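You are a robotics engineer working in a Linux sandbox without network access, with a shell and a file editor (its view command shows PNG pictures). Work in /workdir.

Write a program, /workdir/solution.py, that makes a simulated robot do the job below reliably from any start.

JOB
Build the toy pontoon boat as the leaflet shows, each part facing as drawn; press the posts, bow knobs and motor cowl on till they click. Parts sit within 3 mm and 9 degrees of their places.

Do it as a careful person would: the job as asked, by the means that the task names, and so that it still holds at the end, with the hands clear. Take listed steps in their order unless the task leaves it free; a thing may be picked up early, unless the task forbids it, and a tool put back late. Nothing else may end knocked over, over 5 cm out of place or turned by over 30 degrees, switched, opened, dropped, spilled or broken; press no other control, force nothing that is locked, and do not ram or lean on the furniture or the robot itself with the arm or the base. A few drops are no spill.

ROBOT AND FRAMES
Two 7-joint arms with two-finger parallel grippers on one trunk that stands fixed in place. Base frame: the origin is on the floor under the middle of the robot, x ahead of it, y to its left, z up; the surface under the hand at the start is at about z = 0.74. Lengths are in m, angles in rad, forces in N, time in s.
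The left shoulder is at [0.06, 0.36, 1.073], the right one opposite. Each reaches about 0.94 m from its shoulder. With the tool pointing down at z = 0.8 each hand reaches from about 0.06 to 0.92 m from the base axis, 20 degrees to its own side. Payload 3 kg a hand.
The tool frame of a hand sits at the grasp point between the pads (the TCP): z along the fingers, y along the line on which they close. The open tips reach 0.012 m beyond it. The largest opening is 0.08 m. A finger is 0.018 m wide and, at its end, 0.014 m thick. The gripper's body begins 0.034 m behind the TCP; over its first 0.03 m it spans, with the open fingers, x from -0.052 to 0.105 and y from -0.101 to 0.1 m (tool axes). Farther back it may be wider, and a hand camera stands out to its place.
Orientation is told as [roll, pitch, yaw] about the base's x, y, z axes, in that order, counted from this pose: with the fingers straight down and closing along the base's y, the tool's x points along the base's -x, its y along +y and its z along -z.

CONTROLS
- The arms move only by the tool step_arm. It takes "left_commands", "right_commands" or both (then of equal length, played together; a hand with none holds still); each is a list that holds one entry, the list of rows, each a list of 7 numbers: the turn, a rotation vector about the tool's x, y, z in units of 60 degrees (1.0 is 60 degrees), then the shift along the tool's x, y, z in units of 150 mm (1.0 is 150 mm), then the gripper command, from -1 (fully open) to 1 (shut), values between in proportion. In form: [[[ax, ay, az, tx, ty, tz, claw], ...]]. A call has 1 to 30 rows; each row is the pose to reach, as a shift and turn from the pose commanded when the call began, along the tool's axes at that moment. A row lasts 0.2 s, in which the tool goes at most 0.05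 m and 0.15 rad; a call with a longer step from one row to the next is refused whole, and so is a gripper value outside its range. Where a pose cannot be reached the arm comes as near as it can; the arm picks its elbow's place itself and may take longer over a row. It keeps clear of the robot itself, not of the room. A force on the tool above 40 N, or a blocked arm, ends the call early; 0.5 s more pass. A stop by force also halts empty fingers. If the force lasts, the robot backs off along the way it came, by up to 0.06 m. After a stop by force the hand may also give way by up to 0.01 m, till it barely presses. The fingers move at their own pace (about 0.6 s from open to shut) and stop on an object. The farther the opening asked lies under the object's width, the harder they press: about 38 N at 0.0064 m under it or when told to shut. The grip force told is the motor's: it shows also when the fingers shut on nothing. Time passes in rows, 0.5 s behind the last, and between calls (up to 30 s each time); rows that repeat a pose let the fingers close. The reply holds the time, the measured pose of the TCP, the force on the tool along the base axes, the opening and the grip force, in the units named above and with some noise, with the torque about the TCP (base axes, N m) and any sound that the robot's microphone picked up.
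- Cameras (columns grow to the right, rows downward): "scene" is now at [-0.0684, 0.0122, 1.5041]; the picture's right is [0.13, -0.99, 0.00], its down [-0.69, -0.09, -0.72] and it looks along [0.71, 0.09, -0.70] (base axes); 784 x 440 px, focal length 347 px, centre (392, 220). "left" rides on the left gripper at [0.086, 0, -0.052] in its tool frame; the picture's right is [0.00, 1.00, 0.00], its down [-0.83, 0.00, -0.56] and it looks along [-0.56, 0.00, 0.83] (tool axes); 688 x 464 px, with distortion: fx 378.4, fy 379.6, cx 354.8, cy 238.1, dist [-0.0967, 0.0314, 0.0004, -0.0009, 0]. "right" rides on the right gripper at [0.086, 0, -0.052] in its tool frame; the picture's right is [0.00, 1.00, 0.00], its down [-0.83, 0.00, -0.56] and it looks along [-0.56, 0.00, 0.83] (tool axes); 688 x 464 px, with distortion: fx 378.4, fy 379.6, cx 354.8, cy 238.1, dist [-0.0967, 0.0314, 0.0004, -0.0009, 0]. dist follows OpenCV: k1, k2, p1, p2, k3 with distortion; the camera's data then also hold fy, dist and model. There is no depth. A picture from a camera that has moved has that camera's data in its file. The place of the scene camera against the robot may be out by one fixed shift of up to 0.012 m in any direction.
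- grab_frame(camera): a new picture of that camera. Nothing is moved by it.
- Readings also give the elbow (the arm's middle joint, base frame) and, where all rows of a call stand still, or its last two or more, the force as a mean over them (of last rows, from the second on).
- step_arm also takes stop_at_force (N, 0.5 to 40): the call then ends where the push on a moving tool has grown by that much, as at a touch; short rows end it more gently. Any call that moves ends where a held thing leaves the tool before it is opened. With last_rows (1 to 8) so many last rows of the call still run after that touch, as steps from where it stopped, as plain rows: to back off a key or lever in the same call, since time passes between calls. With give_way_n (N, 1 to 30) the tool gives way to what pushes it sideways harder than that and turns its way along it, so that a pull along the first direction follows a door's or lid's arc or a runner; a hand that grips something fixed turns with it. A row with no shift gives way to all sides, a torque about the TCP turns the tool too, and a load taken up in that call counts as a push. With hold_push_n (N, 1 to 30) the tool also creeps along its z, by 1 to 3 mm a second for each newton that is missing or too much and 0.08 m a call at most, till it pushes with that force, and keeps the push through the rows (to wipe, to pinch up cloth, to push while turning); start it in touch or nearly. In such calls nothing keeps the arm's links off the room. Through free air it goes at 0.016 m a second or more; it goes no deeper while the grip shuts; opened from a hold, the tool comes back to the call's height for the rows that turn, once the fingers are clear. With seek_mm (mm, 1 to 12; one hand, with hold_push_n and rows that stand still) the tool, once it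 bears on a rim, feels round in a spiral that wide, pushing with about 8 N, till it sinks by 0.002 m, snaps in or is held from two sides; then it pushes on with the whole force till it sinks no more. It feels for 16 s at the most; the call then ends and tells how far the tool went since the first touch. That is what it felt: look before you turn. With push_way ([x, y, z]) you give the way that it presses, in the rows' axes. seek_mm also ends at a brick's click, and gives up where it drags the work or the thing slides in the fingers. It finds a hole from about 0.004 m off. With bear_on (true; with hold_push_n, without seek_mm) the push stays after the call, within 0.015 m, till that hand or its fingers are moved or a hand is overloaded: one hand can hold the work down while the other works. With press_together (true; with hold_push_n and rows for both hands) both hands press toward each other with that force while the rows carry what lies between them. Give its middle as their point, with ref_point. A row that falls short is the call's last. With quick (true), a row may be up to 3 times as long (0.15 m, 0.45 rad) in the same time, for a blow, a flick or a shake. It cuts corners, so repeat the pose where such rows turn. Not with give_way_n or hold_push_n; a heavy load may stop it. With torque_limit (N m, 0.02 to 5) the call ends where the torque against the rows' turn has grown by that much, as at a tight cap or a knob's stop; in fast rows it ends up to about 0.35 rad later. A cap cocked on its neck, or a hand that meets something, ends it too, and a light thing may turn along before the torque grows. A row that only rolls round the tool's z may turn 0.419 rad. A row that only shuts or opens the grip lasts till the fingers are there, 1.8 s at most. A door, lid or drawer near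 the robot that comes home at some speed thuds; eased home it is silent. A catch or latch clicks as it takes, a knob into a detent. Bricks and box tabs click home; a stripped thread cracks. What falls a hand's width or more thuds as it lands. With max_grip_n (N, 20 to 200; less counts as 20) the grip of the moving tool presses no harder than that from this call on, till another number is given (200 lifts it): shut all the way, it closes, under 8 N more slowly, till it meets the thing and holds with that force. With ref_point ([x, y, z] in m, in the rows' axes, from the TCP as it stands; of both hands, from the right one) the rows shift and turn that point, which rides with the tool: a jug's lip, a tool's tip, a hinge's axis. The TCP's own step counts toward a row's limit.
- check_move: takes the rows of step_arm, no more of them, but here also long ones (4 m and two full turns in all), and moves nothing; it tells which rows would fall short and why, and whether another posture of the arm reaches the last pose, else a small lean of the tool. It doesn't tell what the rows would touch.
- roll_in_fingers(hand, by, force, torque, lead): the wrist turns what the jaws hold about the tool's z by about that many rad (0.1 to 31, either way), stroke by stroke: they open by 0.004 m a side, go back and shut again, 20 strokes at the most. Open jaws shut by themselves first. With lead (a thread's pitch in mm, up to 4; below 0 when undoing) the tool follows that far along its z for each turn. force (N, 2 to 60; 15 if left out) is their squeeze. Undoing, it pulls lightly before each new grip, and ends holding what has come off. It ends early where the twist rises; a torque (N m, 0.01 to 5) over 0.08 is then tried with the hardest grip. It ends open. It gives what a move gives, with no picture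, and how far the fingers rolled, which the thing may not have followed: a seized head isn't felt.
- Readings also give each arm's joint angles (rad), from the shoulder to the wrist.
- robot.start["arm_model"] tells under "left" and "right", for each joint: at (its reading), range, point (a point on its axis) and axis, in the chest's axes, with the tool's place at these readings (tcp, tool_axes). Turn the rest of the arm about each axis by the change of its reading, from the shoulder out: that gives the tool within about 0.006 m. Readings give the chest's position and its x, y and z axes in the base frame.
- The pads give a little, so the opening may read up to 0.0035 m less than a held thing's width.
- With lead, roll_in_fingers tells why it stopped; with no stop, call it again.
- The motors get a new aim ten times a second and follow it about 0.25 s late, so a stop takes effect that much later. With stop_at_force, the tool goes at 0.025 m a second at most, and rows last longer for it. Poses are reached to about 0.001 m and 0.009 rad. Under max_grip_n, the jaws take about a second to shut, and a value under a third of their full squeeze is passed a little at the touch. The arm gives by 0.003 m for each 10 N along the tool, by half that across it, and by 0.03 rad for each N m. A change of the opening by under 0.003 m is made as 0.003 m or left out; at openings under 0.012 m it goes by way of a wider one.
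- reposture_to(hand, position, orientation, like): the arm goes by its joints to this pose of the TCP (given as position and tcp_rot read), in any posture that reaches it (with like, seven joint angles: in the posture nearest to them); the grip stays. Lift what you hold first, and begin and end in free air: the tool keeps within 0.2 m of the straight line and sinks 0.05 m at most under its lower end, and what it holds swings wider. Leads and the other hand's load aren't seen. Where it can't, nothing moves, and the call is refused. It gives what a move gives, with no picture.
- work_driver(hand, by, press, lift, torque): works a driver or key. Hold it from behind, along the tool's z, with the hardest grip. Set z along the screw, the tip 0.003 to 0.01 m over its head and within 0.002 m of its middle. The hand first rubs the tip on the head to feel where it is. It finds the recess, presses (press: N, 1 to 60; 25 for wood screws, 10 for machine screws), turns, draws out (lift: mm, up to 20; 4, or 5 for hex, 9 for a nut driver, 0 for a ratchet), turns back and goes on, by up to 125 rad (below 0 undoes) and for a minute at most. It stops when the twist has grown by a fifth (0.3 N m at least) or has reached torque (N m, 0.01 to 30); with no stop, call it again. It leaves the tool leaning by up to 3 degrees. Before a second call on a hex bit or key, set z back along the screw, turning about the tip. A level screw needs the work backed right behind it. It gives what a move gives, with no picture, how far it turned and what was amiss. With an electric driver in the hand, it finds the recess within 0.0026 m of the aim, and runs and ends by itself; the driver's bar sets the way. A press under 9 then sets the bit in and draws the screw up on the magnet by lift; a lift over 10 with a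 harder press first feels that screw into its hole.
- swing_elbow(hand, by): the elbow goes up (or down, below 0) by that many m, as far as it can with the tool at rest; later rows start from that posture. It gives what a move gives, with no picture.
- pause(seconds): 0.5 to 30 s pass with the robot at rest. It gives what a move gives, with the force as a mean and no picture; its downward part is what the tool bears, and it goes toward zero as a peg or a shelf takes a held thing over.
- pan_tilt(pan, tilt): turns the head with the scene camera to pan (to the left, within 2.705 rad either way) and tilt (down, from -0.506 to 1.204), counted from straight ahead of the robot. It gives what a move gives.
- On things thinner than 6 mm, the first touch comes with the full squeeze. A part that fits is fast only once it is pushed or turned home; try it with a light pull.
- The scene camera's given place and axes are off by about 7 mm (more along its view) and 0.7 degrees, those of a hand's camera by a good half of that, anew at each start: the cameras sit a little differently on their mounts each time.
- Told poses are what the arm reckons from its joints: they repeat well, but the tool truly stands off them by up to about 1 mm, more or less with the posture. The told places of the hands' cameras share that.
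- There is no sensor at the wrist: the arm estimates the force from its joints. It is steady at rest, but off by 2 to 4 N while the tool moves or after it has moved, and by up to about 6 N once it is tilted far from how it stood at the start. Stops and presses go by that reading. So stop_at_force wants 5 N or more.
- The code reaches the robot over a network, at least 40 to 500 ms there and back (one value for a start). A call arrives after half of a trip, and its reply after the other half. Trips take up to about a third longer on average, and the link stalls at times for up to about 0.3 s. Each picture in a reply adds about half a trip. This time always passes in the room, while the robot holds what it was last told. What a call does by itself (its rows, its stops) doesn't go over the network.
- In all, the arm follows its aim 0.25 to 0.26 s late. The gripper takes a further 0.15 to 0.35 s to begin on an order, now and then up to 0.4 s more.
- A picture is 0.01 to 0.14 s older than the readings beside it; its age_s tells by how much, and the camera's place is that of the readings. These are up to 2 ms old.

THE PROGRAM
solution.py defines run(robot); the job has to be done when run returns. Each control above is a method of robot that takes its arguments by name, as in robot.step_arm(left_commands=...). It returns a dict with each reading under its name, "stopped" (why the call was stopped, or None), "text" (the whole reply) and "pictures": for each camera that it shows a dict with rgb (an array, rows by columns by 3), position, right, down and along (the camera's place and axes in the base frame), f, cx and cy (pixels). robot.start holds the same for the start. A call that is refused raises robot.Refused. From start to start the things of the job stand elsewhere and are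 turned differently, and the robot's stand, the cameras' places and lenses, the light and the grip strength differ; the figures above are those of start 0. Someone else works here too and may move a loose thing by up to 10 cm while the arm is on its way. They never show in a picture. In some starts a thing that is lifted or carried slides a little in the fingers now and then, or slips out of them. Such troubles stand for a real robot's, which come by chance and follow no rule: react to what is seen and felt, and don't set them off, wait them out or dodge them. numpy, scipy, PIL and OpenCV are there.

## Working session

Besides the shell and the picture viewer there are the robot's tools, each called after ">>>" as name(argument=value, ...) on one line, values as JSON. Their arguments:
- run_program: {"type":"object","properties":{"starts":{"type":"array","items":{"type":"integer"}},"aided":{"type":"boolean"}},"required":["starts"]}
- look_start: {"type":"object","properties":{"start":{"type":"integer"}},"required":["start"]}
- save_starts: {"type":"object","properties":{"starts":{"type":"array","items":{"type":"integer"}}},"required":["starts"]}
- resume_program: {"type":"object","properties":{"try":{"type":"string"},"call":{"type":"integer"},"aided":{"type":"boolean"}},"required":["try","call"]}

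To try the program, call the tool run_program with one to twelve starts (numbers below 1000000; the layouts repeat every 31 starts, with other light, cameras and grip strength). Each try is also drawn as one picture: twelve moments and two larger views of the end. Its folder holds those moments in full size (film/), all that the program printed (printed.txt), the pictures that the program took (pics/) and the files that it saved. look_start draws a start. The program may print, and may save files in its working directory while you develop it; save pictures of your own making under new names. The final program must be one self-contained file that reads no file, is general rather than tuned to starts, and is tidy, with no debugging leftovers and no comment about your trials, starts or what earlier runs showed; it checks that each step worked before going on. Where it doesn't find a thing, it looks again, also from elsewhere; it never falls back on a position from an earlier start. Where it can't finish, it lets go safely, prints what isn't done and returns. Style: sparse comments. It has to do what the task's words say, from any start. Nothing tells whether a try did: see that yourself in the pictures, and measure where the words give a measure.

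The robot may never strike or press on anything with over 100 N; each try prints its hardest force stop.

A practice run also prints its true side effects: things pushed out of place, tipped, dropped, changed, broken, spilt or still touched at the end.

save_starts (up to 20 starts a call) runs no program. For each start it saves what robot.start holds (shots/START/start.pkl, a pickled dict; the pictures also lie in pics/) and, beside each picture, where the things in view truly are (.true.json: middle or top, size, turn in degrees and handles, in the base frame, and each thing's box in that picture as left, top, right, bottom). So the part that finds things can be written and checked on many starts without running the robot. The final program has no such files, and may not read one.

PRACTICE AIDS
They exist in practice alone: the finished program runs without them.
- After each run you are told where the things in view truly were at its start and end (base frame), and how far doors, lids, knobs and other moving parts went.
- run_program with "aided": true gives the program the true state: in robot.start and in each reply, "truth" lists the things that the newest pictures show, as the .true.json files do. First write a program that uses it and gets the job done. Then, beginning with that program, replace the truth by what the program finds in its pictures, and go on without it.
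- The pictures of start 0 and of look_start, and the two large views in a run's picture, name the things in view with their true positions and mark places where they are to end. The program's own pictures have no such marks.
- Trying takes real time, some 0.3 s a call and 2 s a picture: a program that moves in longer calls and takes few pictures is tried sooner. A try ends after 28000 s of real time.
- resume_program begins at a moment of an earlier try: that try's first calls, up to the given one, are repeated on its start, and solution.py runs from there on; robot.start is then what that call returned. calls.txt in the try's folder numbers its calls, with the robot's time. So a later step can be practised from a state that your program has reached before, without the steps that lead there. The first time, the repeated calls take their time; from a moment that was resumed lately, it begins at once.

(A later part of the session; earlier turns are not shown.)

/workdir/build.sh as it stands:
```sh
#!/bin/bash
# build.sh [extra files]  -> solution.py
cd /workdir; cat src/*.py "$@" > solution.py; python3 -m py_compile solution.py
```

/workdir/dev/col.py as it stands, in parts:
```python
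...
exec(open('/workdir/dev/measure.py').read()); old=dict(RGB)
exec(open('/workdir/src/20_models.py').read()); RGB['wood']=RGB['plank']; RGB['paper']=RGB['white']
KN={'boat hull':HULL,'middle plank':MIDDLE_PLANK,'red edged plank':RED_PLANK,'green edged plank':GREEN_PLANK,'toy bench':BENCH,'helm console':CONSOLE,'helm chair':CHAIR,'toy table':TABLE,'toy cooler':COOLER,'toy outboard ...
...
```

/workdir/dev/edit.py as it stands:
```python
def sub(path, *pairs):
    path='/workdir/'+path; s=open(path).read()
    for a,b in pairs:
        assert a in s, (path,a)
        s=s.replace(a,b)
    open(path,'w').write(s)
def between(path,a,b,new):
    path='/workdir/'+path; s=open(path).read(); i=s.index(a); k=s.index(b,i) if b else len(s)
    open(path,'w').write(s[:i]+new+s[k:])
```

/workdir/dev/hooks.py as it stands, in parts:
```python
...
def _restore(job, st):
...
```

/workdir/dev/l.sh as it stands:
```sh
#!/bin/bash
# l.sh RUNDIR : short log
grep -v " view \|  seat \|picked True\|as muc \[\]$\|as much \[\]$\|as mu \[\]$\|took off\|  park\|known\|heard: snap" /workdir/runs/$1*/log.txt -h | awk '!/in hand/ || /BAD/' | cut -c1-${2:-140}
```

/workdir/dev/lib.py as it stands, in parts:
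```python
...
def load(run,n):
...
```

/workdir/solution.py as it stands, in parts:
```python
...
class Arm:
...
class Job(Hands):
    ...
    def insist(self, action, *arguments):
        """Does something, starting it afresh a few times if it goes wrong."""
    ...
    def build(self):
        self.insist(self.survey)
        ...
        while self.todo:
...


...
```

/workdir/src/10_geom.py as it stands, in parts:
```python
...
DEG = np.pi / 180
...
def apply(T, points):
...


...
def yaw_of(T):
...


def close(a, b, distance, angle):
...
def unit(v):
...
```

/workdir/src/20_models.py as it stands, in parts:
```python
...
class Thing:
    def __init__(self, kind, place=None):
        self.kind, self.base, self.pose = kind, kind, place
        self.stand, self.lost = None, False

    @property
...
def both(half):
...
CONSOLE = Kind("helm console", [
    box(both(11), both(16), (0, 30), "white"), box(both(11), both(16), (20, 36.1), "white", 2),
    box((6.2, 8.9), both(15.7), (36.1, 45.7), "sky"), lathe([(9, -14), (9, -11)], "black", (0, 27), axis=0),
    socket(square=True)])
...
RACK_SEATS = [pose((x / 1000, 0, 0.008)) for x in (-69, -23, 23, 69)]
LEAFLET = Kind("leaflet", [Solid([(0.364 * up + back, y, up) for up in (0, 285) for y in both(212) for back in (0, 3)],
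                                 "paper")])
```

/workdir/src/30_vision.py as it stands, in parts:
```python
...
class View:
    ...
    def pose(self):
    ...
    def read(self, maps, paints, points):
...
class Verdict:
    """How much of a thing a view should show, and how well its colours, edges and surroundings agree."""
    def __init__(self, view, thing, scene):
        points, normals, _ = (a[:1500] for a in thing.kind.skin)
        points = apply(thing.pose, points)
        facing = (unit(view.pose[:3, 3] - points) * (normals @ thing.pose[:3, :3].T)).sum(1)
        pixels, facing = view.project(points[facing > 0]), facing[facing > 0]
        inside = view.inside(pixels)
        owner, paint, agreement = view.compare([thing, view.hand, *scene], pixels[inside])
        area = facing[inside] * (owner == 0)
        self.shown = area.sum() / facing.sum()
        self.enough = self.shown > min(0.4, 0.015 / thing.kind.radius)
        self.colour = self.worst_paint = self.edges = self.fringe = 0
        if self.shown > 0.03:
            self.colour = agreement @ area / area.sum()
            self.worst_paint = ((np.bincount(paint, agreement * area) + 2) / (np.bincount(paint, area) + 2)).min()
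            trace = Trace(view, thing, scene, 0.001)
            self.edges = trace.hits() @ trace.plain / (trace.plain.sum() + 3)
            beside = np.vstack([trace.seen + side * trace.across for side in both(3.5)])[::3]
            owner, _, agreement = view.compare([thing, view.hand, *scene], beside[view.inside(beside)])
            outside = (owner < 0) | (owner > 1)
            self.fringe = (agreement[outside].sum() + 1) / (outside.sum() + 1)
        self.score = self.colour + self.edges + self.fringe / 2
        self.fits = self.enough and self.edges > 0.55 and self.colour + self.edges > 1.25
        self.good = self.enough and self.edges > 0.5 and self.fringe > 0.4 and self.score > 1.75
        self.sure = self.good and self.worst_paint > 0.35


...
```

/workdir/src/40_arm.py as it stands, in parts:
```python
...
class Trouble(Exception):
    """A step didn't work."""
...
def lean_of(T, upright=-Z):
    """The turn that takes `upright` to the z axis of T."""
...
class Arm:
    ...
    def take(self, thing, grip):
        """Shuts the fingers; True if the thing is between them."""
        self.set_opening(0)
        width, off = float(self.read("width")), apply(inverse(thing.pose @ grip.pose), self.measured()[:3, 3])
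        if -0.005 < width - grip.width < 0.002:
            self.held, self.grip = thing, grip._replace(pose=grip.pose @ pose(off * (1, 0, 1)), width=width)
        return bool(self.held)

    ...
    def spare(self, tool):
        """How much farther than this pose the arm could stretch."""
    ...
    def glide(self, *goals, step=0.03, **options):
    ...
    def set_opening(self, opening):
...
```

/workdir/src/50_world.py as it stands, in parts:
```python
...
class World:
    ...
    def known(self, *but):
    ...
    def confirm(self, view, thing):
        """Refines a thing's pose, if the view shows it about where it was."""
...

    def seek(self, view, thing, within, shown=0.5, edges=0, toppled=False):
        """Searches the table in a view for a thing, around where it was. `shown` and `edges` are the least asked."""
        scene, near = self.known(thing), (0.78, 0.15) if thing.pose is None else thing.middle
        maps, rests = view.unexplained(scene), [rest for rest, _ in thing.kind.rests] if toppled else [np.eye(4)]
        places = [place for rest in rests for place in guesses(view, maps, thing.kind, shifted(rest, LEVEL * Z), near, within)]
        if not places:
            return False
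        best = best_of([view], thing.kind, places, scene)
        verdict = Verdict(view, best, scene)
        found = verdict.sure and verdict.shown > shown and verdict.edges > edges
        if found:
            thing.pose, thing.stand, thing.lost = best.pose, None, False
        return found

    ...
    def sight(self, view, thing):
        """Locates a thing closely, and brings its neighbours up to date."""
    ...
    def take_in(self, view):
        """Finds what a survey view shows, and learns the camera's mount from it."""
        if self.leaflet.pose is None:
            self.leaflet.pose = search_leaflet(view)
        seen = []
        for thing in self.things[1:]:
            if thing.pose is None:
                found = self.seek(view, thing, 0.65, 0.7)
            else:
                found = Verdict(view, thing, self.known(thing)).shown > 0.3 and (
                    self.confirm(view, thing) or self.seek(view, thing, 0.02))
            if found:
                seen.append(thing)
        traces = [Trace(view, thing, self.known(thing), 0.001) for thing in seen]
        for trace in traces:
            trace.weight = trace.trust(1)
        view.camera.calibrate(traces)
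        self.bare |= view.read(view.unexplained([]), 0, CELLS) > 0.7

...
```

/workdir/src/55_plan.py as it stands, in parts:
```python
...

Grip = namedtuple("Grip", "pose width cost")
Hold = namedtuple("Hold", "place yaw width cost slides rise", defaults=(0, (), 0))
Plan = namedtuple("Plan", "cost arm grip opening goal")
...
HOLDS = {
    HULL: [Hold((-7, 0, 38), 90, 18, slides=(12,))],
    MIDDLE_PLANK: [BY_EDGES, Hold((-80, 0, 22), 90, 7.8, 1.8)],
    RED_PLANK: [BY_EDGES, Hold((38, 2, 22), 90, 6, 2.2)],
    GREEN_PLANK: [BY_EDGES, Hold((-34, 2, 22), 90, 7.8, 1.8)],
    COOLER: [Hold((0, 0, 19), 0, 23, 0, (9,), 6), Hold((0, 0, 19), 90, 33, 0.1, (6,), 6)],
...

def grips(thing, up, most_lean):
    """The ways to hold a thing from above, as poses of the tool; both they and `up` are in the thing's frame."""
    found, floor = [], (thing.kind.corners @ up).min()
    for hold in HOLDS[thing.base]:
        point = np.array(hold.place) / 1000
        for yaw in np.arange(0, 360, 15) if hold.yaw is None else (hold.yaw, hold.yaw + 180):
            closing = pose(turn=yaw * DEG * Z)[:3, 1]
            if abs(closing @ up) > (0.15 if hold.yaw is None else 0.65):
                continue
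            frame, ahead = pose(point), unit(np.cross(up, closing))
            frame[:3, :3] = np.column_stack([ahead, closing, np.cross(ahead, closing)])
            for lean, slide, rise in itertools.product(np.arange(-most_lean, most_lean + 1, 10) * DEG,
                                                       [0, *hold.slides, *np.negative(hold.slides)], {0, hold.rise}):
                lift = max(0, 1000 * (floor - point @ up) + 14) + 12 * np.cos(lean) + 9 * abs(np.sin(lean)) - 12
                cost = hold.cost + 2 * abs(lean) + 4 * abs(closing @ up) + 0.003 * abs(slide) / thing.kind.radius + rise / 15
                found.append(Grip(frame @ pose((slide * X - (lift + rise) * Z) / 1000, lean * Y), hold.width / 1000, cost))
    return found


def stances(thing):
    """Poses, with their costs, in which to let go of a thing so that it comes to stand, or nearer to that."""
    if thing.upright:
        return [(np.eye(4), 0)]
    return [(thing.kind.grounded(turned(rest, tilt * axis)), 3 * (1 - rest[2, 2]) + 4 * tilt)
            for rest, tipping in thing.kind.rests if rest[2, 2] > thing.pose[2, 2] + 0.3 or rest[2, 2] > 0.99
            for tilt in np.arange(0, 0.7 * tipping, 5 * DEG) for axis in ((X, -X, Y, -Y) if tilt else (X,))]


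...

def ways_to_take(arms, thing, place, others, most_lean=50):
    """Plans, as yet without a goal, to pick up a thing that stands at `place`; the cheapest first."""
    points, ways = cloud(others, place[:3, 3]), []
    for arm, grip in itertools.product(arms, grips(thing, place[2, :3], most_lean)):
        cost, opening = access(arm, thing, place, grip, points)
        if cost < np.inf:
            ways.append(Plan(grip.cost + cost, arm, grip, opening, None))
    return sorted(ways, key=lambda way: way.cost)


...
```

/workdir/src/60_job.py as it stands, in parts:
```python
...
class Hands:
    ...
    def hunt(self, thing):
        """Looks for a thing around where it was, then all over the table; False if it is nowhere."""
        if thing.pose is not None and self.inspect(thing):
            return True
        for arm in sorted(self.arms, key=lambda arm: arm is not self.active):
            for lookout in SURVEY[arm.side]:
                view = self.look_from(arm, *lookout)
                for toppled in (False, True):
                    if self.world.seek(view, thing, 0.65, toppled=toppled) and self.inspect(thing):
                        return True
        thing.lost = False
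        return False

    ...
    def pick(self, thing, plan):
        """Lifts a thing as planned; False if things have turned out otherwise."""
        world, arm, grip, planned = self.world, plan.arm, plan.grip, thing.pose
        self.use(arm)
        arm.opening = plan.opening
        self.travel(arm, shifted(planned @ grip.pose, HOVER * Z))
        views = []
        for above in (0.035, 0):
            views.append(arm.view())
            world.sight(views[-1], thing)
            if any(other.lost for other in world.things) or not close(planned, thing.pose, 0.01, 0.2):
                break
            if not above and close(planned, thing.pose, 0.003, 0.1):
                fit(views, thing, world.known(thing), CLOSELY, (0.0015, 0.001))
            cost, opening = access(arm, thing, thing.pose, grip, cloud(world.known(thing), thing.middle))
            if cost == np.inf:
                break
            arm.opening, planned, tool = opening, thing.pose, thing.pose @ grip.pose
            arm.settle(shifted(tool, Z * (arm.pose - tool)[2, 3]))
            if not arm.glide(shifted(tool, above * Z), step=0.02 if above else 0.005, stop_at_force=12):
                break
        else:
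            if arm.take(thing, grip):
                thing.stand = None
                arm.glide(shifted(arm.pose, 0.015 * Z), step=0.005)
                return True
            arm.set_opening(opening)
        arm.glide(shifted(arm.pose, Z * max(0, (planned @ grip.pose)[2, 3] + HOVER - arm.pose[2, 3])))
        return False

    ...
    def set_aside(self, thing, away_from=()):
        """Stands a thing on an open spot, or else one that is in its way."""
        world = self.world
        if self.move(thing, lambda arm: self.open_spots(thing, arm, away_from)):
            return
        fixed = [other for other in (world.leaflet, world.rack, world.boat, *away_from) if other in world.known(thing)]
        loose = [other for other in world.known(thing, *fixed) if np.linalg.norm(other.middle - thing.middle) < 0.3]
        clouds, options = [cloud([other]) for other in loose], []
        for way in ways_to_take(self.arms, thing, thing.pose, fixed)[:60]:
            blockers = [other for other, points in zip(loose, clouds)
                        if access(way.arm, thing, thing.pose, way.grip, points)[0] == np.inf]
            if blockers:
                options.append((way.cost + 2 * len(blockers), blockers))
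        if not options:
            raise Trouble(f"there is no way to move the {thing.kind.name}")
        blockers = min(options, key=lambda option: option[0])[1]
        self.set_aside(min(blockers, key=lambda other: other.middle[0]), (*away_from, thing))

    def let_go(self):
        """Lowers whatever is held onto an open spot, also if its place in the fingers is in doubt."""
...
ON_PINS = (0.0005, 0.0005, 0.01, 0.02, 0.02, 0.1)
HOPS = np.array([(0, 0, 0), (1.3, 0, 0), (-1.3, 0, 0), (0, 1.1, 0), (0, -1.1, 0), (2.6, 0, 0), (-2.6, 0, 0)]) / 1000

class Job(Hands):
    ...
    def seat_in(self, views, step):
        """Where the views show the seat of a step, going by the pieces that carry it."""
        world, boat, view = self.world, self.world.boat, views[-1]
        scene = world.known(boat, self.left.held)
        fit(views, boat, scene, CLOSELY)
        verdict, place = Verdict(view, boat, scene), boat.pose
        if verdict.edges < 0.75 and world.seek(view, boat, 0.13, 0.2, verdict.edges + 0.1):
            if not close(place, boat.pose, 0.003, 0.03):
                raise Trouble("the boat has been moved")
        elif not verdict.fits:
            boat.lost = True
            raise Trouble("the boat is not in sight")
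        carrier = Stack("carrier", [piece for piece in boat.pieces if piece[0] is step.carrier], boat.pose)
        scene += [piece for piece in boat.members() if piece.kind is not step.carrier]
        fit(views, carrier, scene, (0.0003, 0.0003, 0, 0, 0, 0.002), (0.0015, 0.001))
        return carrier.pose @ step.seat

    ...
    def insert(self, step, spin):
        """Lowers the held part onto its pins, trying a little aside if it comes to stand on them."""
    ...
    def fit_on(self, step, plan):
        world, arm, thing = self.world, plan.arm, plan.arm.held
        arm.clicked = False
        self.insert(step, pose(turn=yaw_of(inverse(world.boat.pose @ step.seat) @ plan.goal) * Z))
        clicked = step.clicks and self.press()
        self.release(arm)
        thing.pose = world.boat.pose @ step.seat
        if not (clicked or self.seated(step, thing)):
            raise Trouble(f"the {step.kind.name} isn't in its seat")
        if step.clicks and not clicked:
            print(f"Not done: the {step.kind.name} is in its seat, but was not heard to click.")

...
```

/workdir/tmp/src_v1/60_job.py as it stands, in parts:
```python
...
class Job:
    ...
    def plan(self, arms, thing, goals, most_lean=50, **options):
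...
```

View /workdir/tmp/m.png

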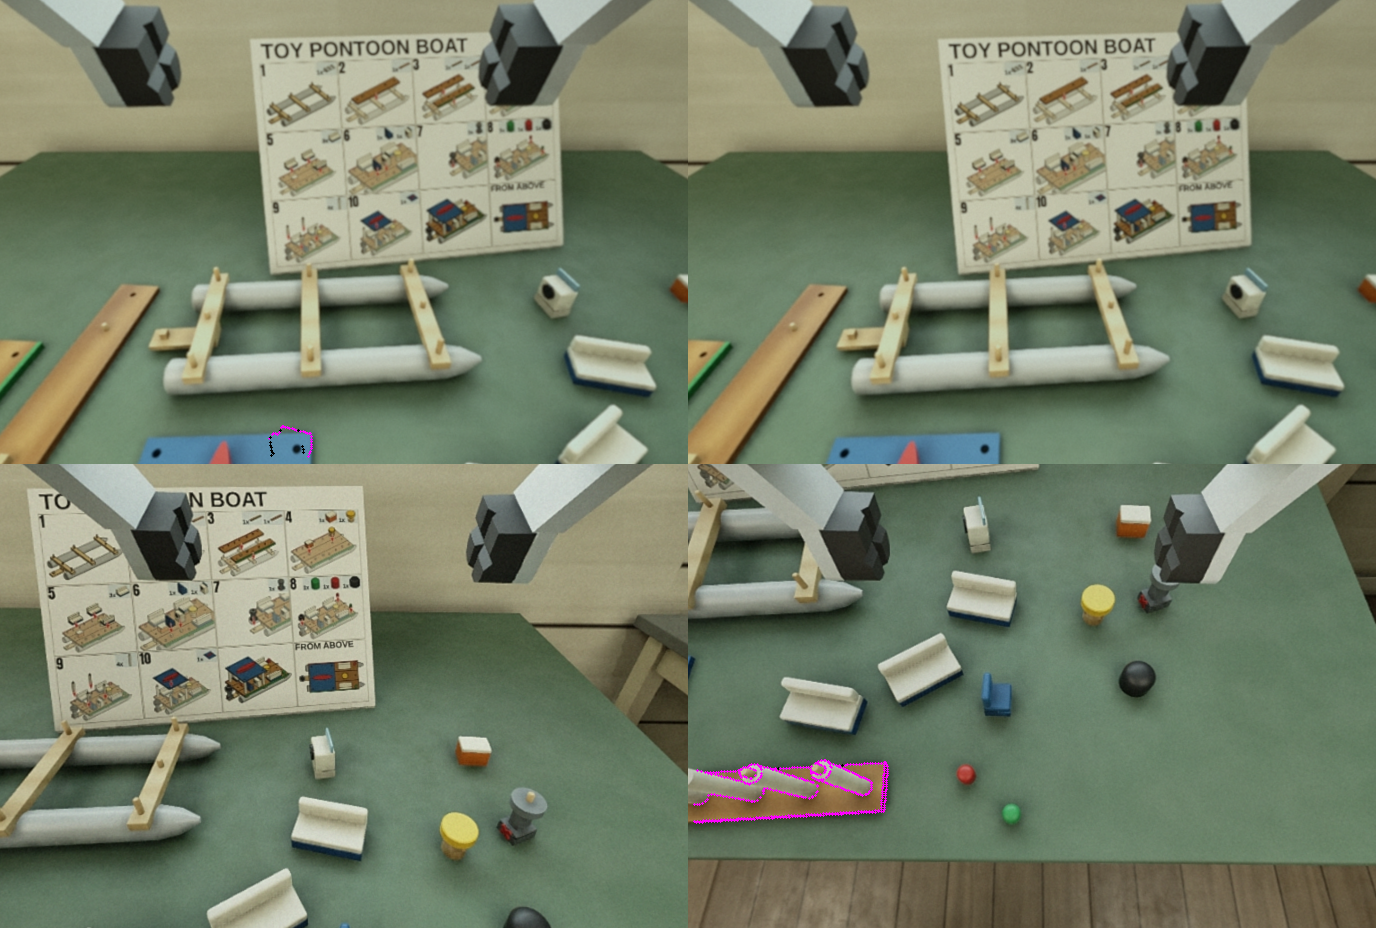

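```bash
cd /workdir && cp -r src tmp/src_v3 && cat > tmp/e.py <<'EOF'
exec(open('/workdir/dev/edit.py').read())
sub('src/20_models.py',
('        self.stand, self.lost = None, False\n','        self.stand, self.lost, self.tried = None, False, []\n'),
('for y in both(212) for back in (0, 3)]','for y in both(217) for back in (-4, 3)]'))
sub('src/30_vision.py',
('''        self.fits = self.enough and self.edges > 0.55 and self.colour + self.edges > 1.25
''','''        self.matches = self.edges > 0.55 and self.colour + 2 * self.edges > 1.85
        self.fits = self.enough and self.matches
'''))
sub('src/40_arm.py',
('if -0.005 < width - grip.width < 0.002:','if -grip.play < width - grip.width < 0.002:'))
between('src/50_world.py','    def seek(self','        maps, rests =','''    def seek(self, view, thing, within=None, shown=0.5, edges=0, toppled=False):
        """Searches a view for a thing, around where it was or all over. `shown` and `edges` are the least asked."""
        scene, (near, within) = self.known(thing), (thing.middle, within) if within else ((0.78, 0.15), 0.7)
''')
between('src/50_world.py','            if thing.pose is None:\n                found','            if found:\n                seen','''            shown = 0 if thing.pose is None else Verdict(view, thing, self.known(thing)).shown
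            found = shown > 0.3 and (self.confirm(view, thing) or self.seek(view, thing, 0.02))
            thing.lost = not found and (thing.lost or shown > 0.7)
            if thing.pose is None or thing.lost:
                found = self.seek(view, thing, shown=0.7)
''')
sub('src/55_plan.py',
('Grip = namedtuple("Grip", "pose width cost")','Grip = namedtuple("Grip", "pose width cost play", defaults=(0.005,))'),
('"place yaw width cost slides rise", defaults=(0, (), 0))','"place yaw width cost slides rise play", defaults=(0, (), 0, 5))'))
between('src/55_plan.py','def grips(thing','def stances','''def proper_holds(thing, up):
    """The holds that keep a thing in a known pose, each with a line on which the fingers may close."""
    for hold in HOLDS[thing.base]:
        for yaw in np.arange(0, 360, 15) if hold.yaw is None else (hold.yaw, hold.yaw + 180):
            closing = pose(turn=yaw * DEG * Z)[:3, 1]
            if abs(closing @ up) < (0.15 if hold.yaw is None else 0.65):
                yield hold, closing


def rough_holds(thing, up):
    """Holds across a thing at any yaw, in which it may turn."""
    middle, first = 1000 * thing.kind.middle, unit(np.cross(up, X if abs(up[0]) < 0.7 else Y))
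    for yaw in np.arange(0, 360, 15):
        closing = apply(pose(turn=yaw * DEG * up), first)
        across = (1000 * thing.kind.corners - middle) @ closing
        width = np.ptp(across)
        if width < 68:
            yield Hold(middle + closing * (across.max() - width / 2), None, width, width / 20, (), 6, width - 4), closing


def grips(thing, up, most_lean, holds):
    """The ways to hold a thing from above, as poses of the tool; both they and `up` are in the thing's frame."""
    found, floor = [], (thing.kind.corners @ up).min()
    for hold, closing in holds(thing, up):
        point, ahead = np.array(hold.place) / 1000, unit(np.cross(up, closing))
        frame = pose(point)
        frame[:3, :3] = np.column_stack([ahead, closing, np.cross(ahead, closing)])
        awkward = hold.cost + 4 * abs(closing @ up) + sum(0.4 * (closing @ other > 0.8) for other in thing.tried)
        for lean, slide, rise in itertools.product(np.arange(-most_lean, most_lean + 1, 10) * DEG,
                                                   [0, *hold.slides, *np.negative(hold.slides)], {0, hold.rise}):
            lift = max(0, 1000 * (floor - point @ up) + 14) + 12 * np.cos(lean) + 9 * abs(np.sin(lean)) - 12
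            cost = awkward + 2 * abs(lean) + 0.003 * abs(slide) / thing.kind.radius + rise / 15
            found.append(Grip(frame @ pose((slide * X - (lift + rise) * Z) / 1000, lean * Y),
                              hold.width / 1000, cost, hold.play / 1000))
    return found


''')
sub('src/55_plan.py',
('def ways_to_take(arms, thing, place, others, most_lean=50):','def ways_to_take(arms, thing, place, others, most_lean=50, holds=proper_holds):'),
('grips(thing, place[2, :3], most_lean))','grips(thing, place[2, :3], most_lean, holds))'))
sub('src/60_job.py',
('self.world.seek(view, thing, 0.65, toppled=toppled)','self.world.seek(view, thing, toppled=toppled)'),
('''            arm.set_opening(opening)
        arm.glide(''','''            arm.set_opening(opening)
        thing.tried.append(grip.pose[:3, 1])
        arm.glide('''),
('''        arm.clicked = False
        self.insert(''','''        arm.clicked = False
        thing.tried.append(plan.grip.pose[:3, 1])
        self.insert('''),
('        elif not verdict.fits:\n            boat.lost','        elif verdict.shown > 0.03 and not verdict.matches:\n            boat.lost'),
('''        if not options:
            raise Trouble(f"there is no way to move the {thing.kind.name}")
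        blockers = min(options, key=lambda option: option[0])[1]
        self.set_aside(min(blockers, key=lambda other: other.middle[0]), (*away_from, thing))
''','''        if options:
            blockers = min(options, key=lambda option: option[0])[1]
            self.set_aside(min(blockers, key=lambda other: other.middle[0]), (*away_from, thing))
        elif not (ways := ways_to_take(self.arms, thing, thing.pose, world.known(thing), holds=rough_holds)):
            raise Trouble(f"there is no way to move the {thing.kind.name}")
        elif self.pick(thing, ways[0]):
            self.let_go()
'''),
('HOPS = np.array([(0, 0, 0), (1.3, 0, 0), (-1.3, 0, 0), (0, 1.1, 0), (0, -1.1, 0), (2.6, 0, 0), (-2.6, 0, 0)]) / 1000',
 '''HOPS = np.array([(0, 0, 0), (1.2, 0, 0), (-1.2, 0, 0), (0, 1.1, 0), (0, -1.1, 0),
                 (1.1, 1, 0), (-1.1, -1, 0), (1.1, -1, 0), (-1.1, 1, 0), (2.4, 0, 0), (-2.4, 0, 0)]) / 1000'''))
EOF
python3 tmp/e.py && ./build.sh dev/hooks.py && cat > tmp/t.py <<'EOF'
exec(open('/workdir/dev/lib.py').read())
job,arm,v=load('016_start7',100); w=job.world
t=[t for t in w.things if t.kind is CONSOLE][0]; w.sight(v,t)
for h in (proper_holds,rough_holds):
    ways=ways_to_take(job.arms,t,t.pose,w.known(t),holds=h); print(len(ways),[(round(float(x.cost),1),round(x.grip.width*1e3),(lean_of(t.pose@x.grip.pose)/DEG).round().tolist(),(x.grip.pose[:3,3]*1e3).round().tolist(),round(1e3*arm.spare(t.pose@x.grip.pose))) for x in ways[:6]])
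EOF
timeout 250 python3 tmp/t.py; cat dev/t_surv.py; grep -n "STEP 9" runs/016_start7/log.txt | head -1
```

```text
0 []
20 [(3.3, 35, [1.0, -30.0, 0.0], [-0.0, 1.0, 26.0], 30), (3.4, 35, [1.0, -30.0, 0.0], [-0.0, 1.0, 32.0], 31), (3.4, 35, [1.0, -30.0, 0.0], [-0.0, 1.0, 26.0], 30), (3.5, 35, [1.0, -30.0, 0.0], [-0.0, 1.0, 32.0], 31), (3.5, 38, [9.0, -29.0, 0.0], [-1.0, 1.0, 26.0], 29), (3.5, 38, [9.0, -29.0, 0.0], [-1.0, 1.0, 32.0], 31)]
exec(open('/workdir/dev/lib.py').read())
import collections
st=collections.defaultdict(list); bad=collections.defaultdict(list)
for run in sys.argv[1:]:
  s=int(run.split('start')[1]); w=World(); cams={'left':Camera(),'right':Camera()}; vs=[]; t0=time.time()
  for f in sorted(glob.glob(f'runs/{run}/v*.pkl')):
    v,d=loadview(f,cams); w.take_in(v); vs.append(v)
  print(run,round(time.time()-t0),'level',w.level,errs(w,s))
  for v in vs:
    tr=[t for t in v.camera.traces if t.view is v]; v.camera.calibrated=True; v.fingers=Thing(fingers(.08,1),v.tool)
    if tr:
        J=np.vstack([-t.slopes(v.pose) for t in tr]); r=np.concatenate([t.misses() for t in tr]); wt=np.concatenate([t.weight for t in tr]); sg=np.array([.001]*3+[.003]*3)
        x=-np.linalg.solve((J*sg).T*wt@(J*sg)+np.eye(6),(J*sg).T*wt@r)*sg
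        print('  ',len(tr),len(r),'med',np.median(np.abs(r[wt>0])).round(2),np.median(np.abs((r+J@x)[wt>0])).round(2),x[:3]*1e3,x[3:]/DEG)
    for t in w.known(w.leaflet):
        c=Thing(t.kind,t.pose); fit([v],c,w.known(t)); vd=Verdict(v,c,w.known(t))
        if vd.enough: st[t.kind.name].append((vd.colour,vd.worst_paint,vd.edges,vd.fringe,vd.score,vd.good))
        if 'plank' in t.kind.name and vd.shown>.5:
            for k in (RED_PLANK,GREEN_PLANK,MIDDLE_PLANK):
                for yaw in (0,np.pi):
                    if k is t.kind and yaw==0: continue
                    c=Thing(k,t.pose@pose(turn=yaw*Z)); fit([v],c,w.known(t)); vd=Verdict(v,c,w.known(t)); bad[k.name+' on '+t.kind.name].append((vd.colour,vd.worst_paint,vd.edges,vd.fringe,vd.score,vd.good))
  for c in cams.values(): c.traces=[]
  pickle.dump(dict(poses=[t.pose for t in w.things],bare=w.bare,level=w.level,err={k:c.error for k,c in cams.items()}),open(f'tmp/world{s}.pkl','wb'))
for k,a in st.items(): a=np.array(a,float); print(f'{k:20s}',len(a),'min',a.min(0),'med',np.median(a,0),'good',a[:,-1].mean().round(2))
for k,a in bad.items(): a=np.array(a,float); print(f'{k:40s}',len(a),'max',a.max(0))
302:[460] STEP 9 helm console
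```

```bash
cd /workdir; ls tmp | head -60; grep -l "_restore" tmp/*.py dev/*.py; sed -n 455,463p runs/016_start7/calls.txt | cut -c1-150
```

```text
a.py
a.txt
b.txt
col.pkl
e.py
geo.py
m.png
m1.pkl
m2.pkl
m3.pkl
mk.py
mont.py
p0.txt
show.py
src_v1
src_v2
src_v3
t.py
v.pkl
world0.pkl
world3.pkl
world6.pkl
world9.pkl
dev/hooks.py
dev/lib.py
455 956.5 s step_arm
456 957.5 s step_arm
457 959.4 s step_arm
458 960.7 s step_arm
459 961.9 s step_arm
460 962.2 s grab_frame
461 969.3 s step_arm
462 973.5 s step_arm
463 973.8 s grab_frame
```

```bash
cd /workdir && cat > dev/resume.sh <<'EOF'
#!/bin/bash
# resume.sh RUN FILE(sNN|vNNN) [steps]: builds solution.py that goes on from that saved state; prints the call number
cd /workdir
python3 - "$@" <<'PY'
import sys,pickle
run,f=sys.argv[1:3]; n=int(sys.argv[3]) if len(sys.argv)>3 else 99
d=pickle.load(open(f'runs/{run}/{f}.pkl','rb')); st=d.get('state',d); s=int(run.split('start')[1])
open('tmp/resume.py','w').write(f'''

_first = pickle.load(open('/workdir/shots/0/start.pkl', 'rb'))
_init = Arm.__init__
def _init2(arm, robot, side):
    robot.start = {{**{{k: v for k, v in _first.items() if k != 'pictures'}}, **robot.start}}; now = robot.start[side + '_joint angles']
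    _init(arm, robot, side); robot.start = {{**robot.start, side + '_joint angles': _first[side + '_joint angles']}}
Arm.__init__ = _init2
def _build(job):
    d = pickle.load(open('/workdir/runs/{run}/{f}.pkl', 'rb')); _restore(job, d.get('state', d))
    for _ in range({n}):
        if job.todo: job.insist(job.mount, job.todo[0])
Job.build = _build
''')
print('call',st['call'])
PY
./build.sh dev/hooks.py tmp/resume.py
EOF
chmod +x dev/resume.sh; dev/resume.sh 016_start7 s09 1; python3 - <<'EOF'
import pickle
print(pickle.load(open('/workdir/runs/016_start7/s09.pkl','rb'))['call'])
EOF
```

```text
call 469
469
```

>>> resume_program(try="016_start7", call=469)

```text
start 7: the program ran to its end; ended at 985 s after 0 calls; force stops 0; side effects: none; picture: runs/017_start7/film.png
truly, at the start (base frame, m): boat hull middle [0.784, 0.138, 0.768], turned -88.0 degrees; middle plank middle [0.713, 0.395, 0.749], turned 1.0 degrees; red edged plank middle [0.75, 0.62, 0.749], turned 28.0 degrees; green edged plank middle [0.739, 0.47, 0.749], turned 0.0 degrees; toy bench middle [0.687, -0.118, 0.757], turned -100.0 degrees; toy bench middle [0.769, -0.089, 0.757], turned -81.0 degrees; toy bench middle [0.846, -0.128, 0.757], turned -84.0 degrees; helm console middle [0.896, -0.222, 0.763], turned -117.0 degrees; helm chair middle [0.755, -0.235, 0.761], turned -84.0 degrees; toy table middle [0.662, -0.215, 0.756], turned -87.0 degrees; toy cooler middle [0.858, -0.307, 0.752], turned -65.0 degrees; toy outboard middle [0.756, -0.313, 0.768], turned -91.0 degrees; boat canopy middle [0.614, 0.273, 0.75], turned -4.0 degrees; motor cowl middle [0.679, -0.288, 0.752], turned -67.0 degrees; red bow knob middle [0.654, -0.016, 0.748], turned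 -53.0 degrees; green bow knob middle [0.543, -0.194, 0.748], turned -122.0 degrees
truly, at the end (base frame, m): boat hull middle [0.69, 0.235, 0.768], turned -10.0 degrees; middle plank middle [0.698, 0.234, 0.787], turned -10.0 degrees; red edged plank middle [0.706, 0.283, 0.787], turned -10.0 degrees; green edged plank middle [0.689, 0.185, 0.787], turned -10.0 degrees; toy bench middle [0.648, 0.295, 0.804], turned -10.0 degrees; toy bench middle [0.763, 0.275, 0.804], turned -10.0 degrees; toy bench middle [0.746, 0.173, 0.804], turned 170.0 degrees; helm console middle [0.896, -0.222, 0.763], turned -117.0 degrees; helm chair middle [0.612, 0.2, 0.808], turned -10.0 degrees; toy table middle [0.756, 0.224, 0.803], turned 90.0 degrees; toy cooler middle [0.62, 0.247, 0.799], turned 170.0 degrees; toy outboard middle [0.756, -0.313, 0.768], turned -91.0 degrees; boat canopy middle [0.595, 0.735, 0.75], turned 0.0 degrees; motor cowl middle [0.679, -0.288, 0.752], turned -67.0 degrees; red bow knob middle [0.654, -0.016, 0.748], turned -53.0 degrees; green bow knob middle [0.543, -0.194, 0.748], turned -122.0 degrees

  File "solution.py", line 1429, in set_aside
    elif self.pick(thing, ways[0]):
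         ~~~~~~~~~^^^^^^^^^^^^^^^^
  File "solution.py", line 1698, in f
    if before: before(self, *a, **k)
               ~~~~~~^^^^^^^^^^^^^^^
  File "solution.py", line 1711, in _pl
    log('pick', thing.kind.name, plan.arm.side, 'at', (thing.pose[:3, 3] * 1e3).round(), 'yaw %.0f' % (yaw_of(thing.pose) / DEG), 'cost %.2f lean %.0f open %.0f' % (plan.cost, lean, plan.opening * 1e3), 'grip', plan.grip.pose[:3, 3] * 1e3, 'to', (plan.goal[:3, 3] * 1e3).round(), '%.0f' % (yaw_of(plan.goal) / DEG))
                                                                                                                                                                                                                                                       ~~~~~~~~~^^^^^^^
TypeError: 'NoneType' object is not subscriptable
```

```bash
cd /workdir && python3 - <<'EOF'
exec(open('/workdir/dev/edit.py').read())
sub('dev/hooks.py',("'to', (plan.goal[:3, 3] * 1e3).round(), '%.0f' % (yaw_of(plan.goal) / DEG))","*(('ROUGH',) if plan.goal is None else ('to', (plan.goal[:3, 3] * 1e3).round(), '%.0f' % (yaw_of(plan.goal) / DEG))))"))
EOF
dev/resume.sh 016_start7 s09 1
```

```text
call 469
```

>>> resume_program(try="016_start7", call=469)

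```text
start 7: the program ran to its end; ended at 1105 s after 55 calls; force stops 0; side effects: none; picture: runs/018_start7/film.png
truly, at the start (base frame, m): boat hull middle [0.784, 0.138, 0.768], turned -88.0 degrees; middle plank middle [0.713, 0.395, 0.749], turned 1.0 degrees; red edged plank middle [0.75, 0.62, 0.749], turned 28.0 degrees; green edged plank middle [0.739, 0.47, 0.749], turned 0.0 degrees; toy bench middle [0.687, -0.118, 0.757], turned -100.0 degrees; toy bench middle [0.769, -0.089, 0.757], turned -81.0 degrees; toy bench middle [0.846, -0.128, 0.757], turned -84.0 degrees; helm console middle [0.896, -0.222, 0.763], turned -117.0 degrees; helm chair middle [0.755, -0.235, 0.761], turned -84.0 degrees; toy table middle [0.662, -0.215, 0.756], turned -87.0 degrees; toy cooler middle [0.858, -0.307, 0.752], turned -65.0 degrees; toy outboard middle [0.756, -0.313, 0.768], turned -91.0 degrees; boat canopy middle [0.614, 0.273, 0.75], turned -4.0 degrees; motor cowl middle [0.679, -0.288, 0.752], turned -67.0 degrees; red bow knob middle [0.654, -0.016, 0.748], turned -53.0 degrees; green bow knob middle [0.543, -0.194, 0.748], turned -122.0 degrees
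truly, at the end (base frame, m): boat hull middle [0.69, 0.235, 0.768], turned -10.0 degrees; middle plank middle [0.698, 0.234, 0.787], turned -10.0 degrees; red edged plank middle [0.706, 0.283, 0.787], turned -10.0 degrees; green edged plank middle [0.69, 0.184, 0.787], turned -10.0 degrees; toy bench middle [0.648, 0.295, 0.804], turned -10.0 degrees; toy bench middle [0.763, 0.275, 0.804], turned -10.0 degrees; toy bench middle [0.746, 0.172, 0.804], turned 170.0 degrees; helm console middle [0.655, 0.192, 0.81], turned -10.0 degrees; helm chair middle [0.612, 0.199, 0.808], turned -10.0 degrees; toy table middle [0.756, 0.224, 0.803], turned 90.0 degrees; toy cooler middle [0.62, 0.247, 0.799], turned 170.0 degrees; toy outboard middle [0.756, -0.313, 0.768], turned -91.0 degrees; boat canopy middle [0.595, 0.735, 0.75], turned 0.0 degrees; motor cowl middle [0.679, -0.288, 0.752], turned -67.0 degrees; red bow knob middle [0.654, -0.016, 0.748], turned -53.0 degrees; green bow knob middle [0.543, -0.194, 0.748], turned -122.0 degrees
```

```bash
cd /workdir && dev/l.sh 018_start7 170; ./build.sh dev/hooks.py
```

```text
[469] STEP 9 helm console
[469] pick helm console right at [ 895. -224.  740.] yaw -118 cost 3.33 lean 30 open 51 grip [-0.38  0.65 25.73] ROUGH
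[486]    push 7 N to 766.0 False
[489] HUNT helm console
[496]    rummaged 5 4 helm console True [ 664. -128.  763.] [0. 0. 1.] 0.81/0.86 0.84/0.93 0.85/0.77
[496] pick helm console left at [ 666. -128.  740.] yaw 29 cost 0.24 lean 10 open 48 grip [ 0.    0.   26.38] to [657. 191. 786.] -10
[519]    push 10 N to 0.5 False
[523]    check True [ 0.49 -0.07  0.14] [-0.04 -0.1  -0.08] sh1.00 c0.86 p0.69 e0.97 f0.91
```

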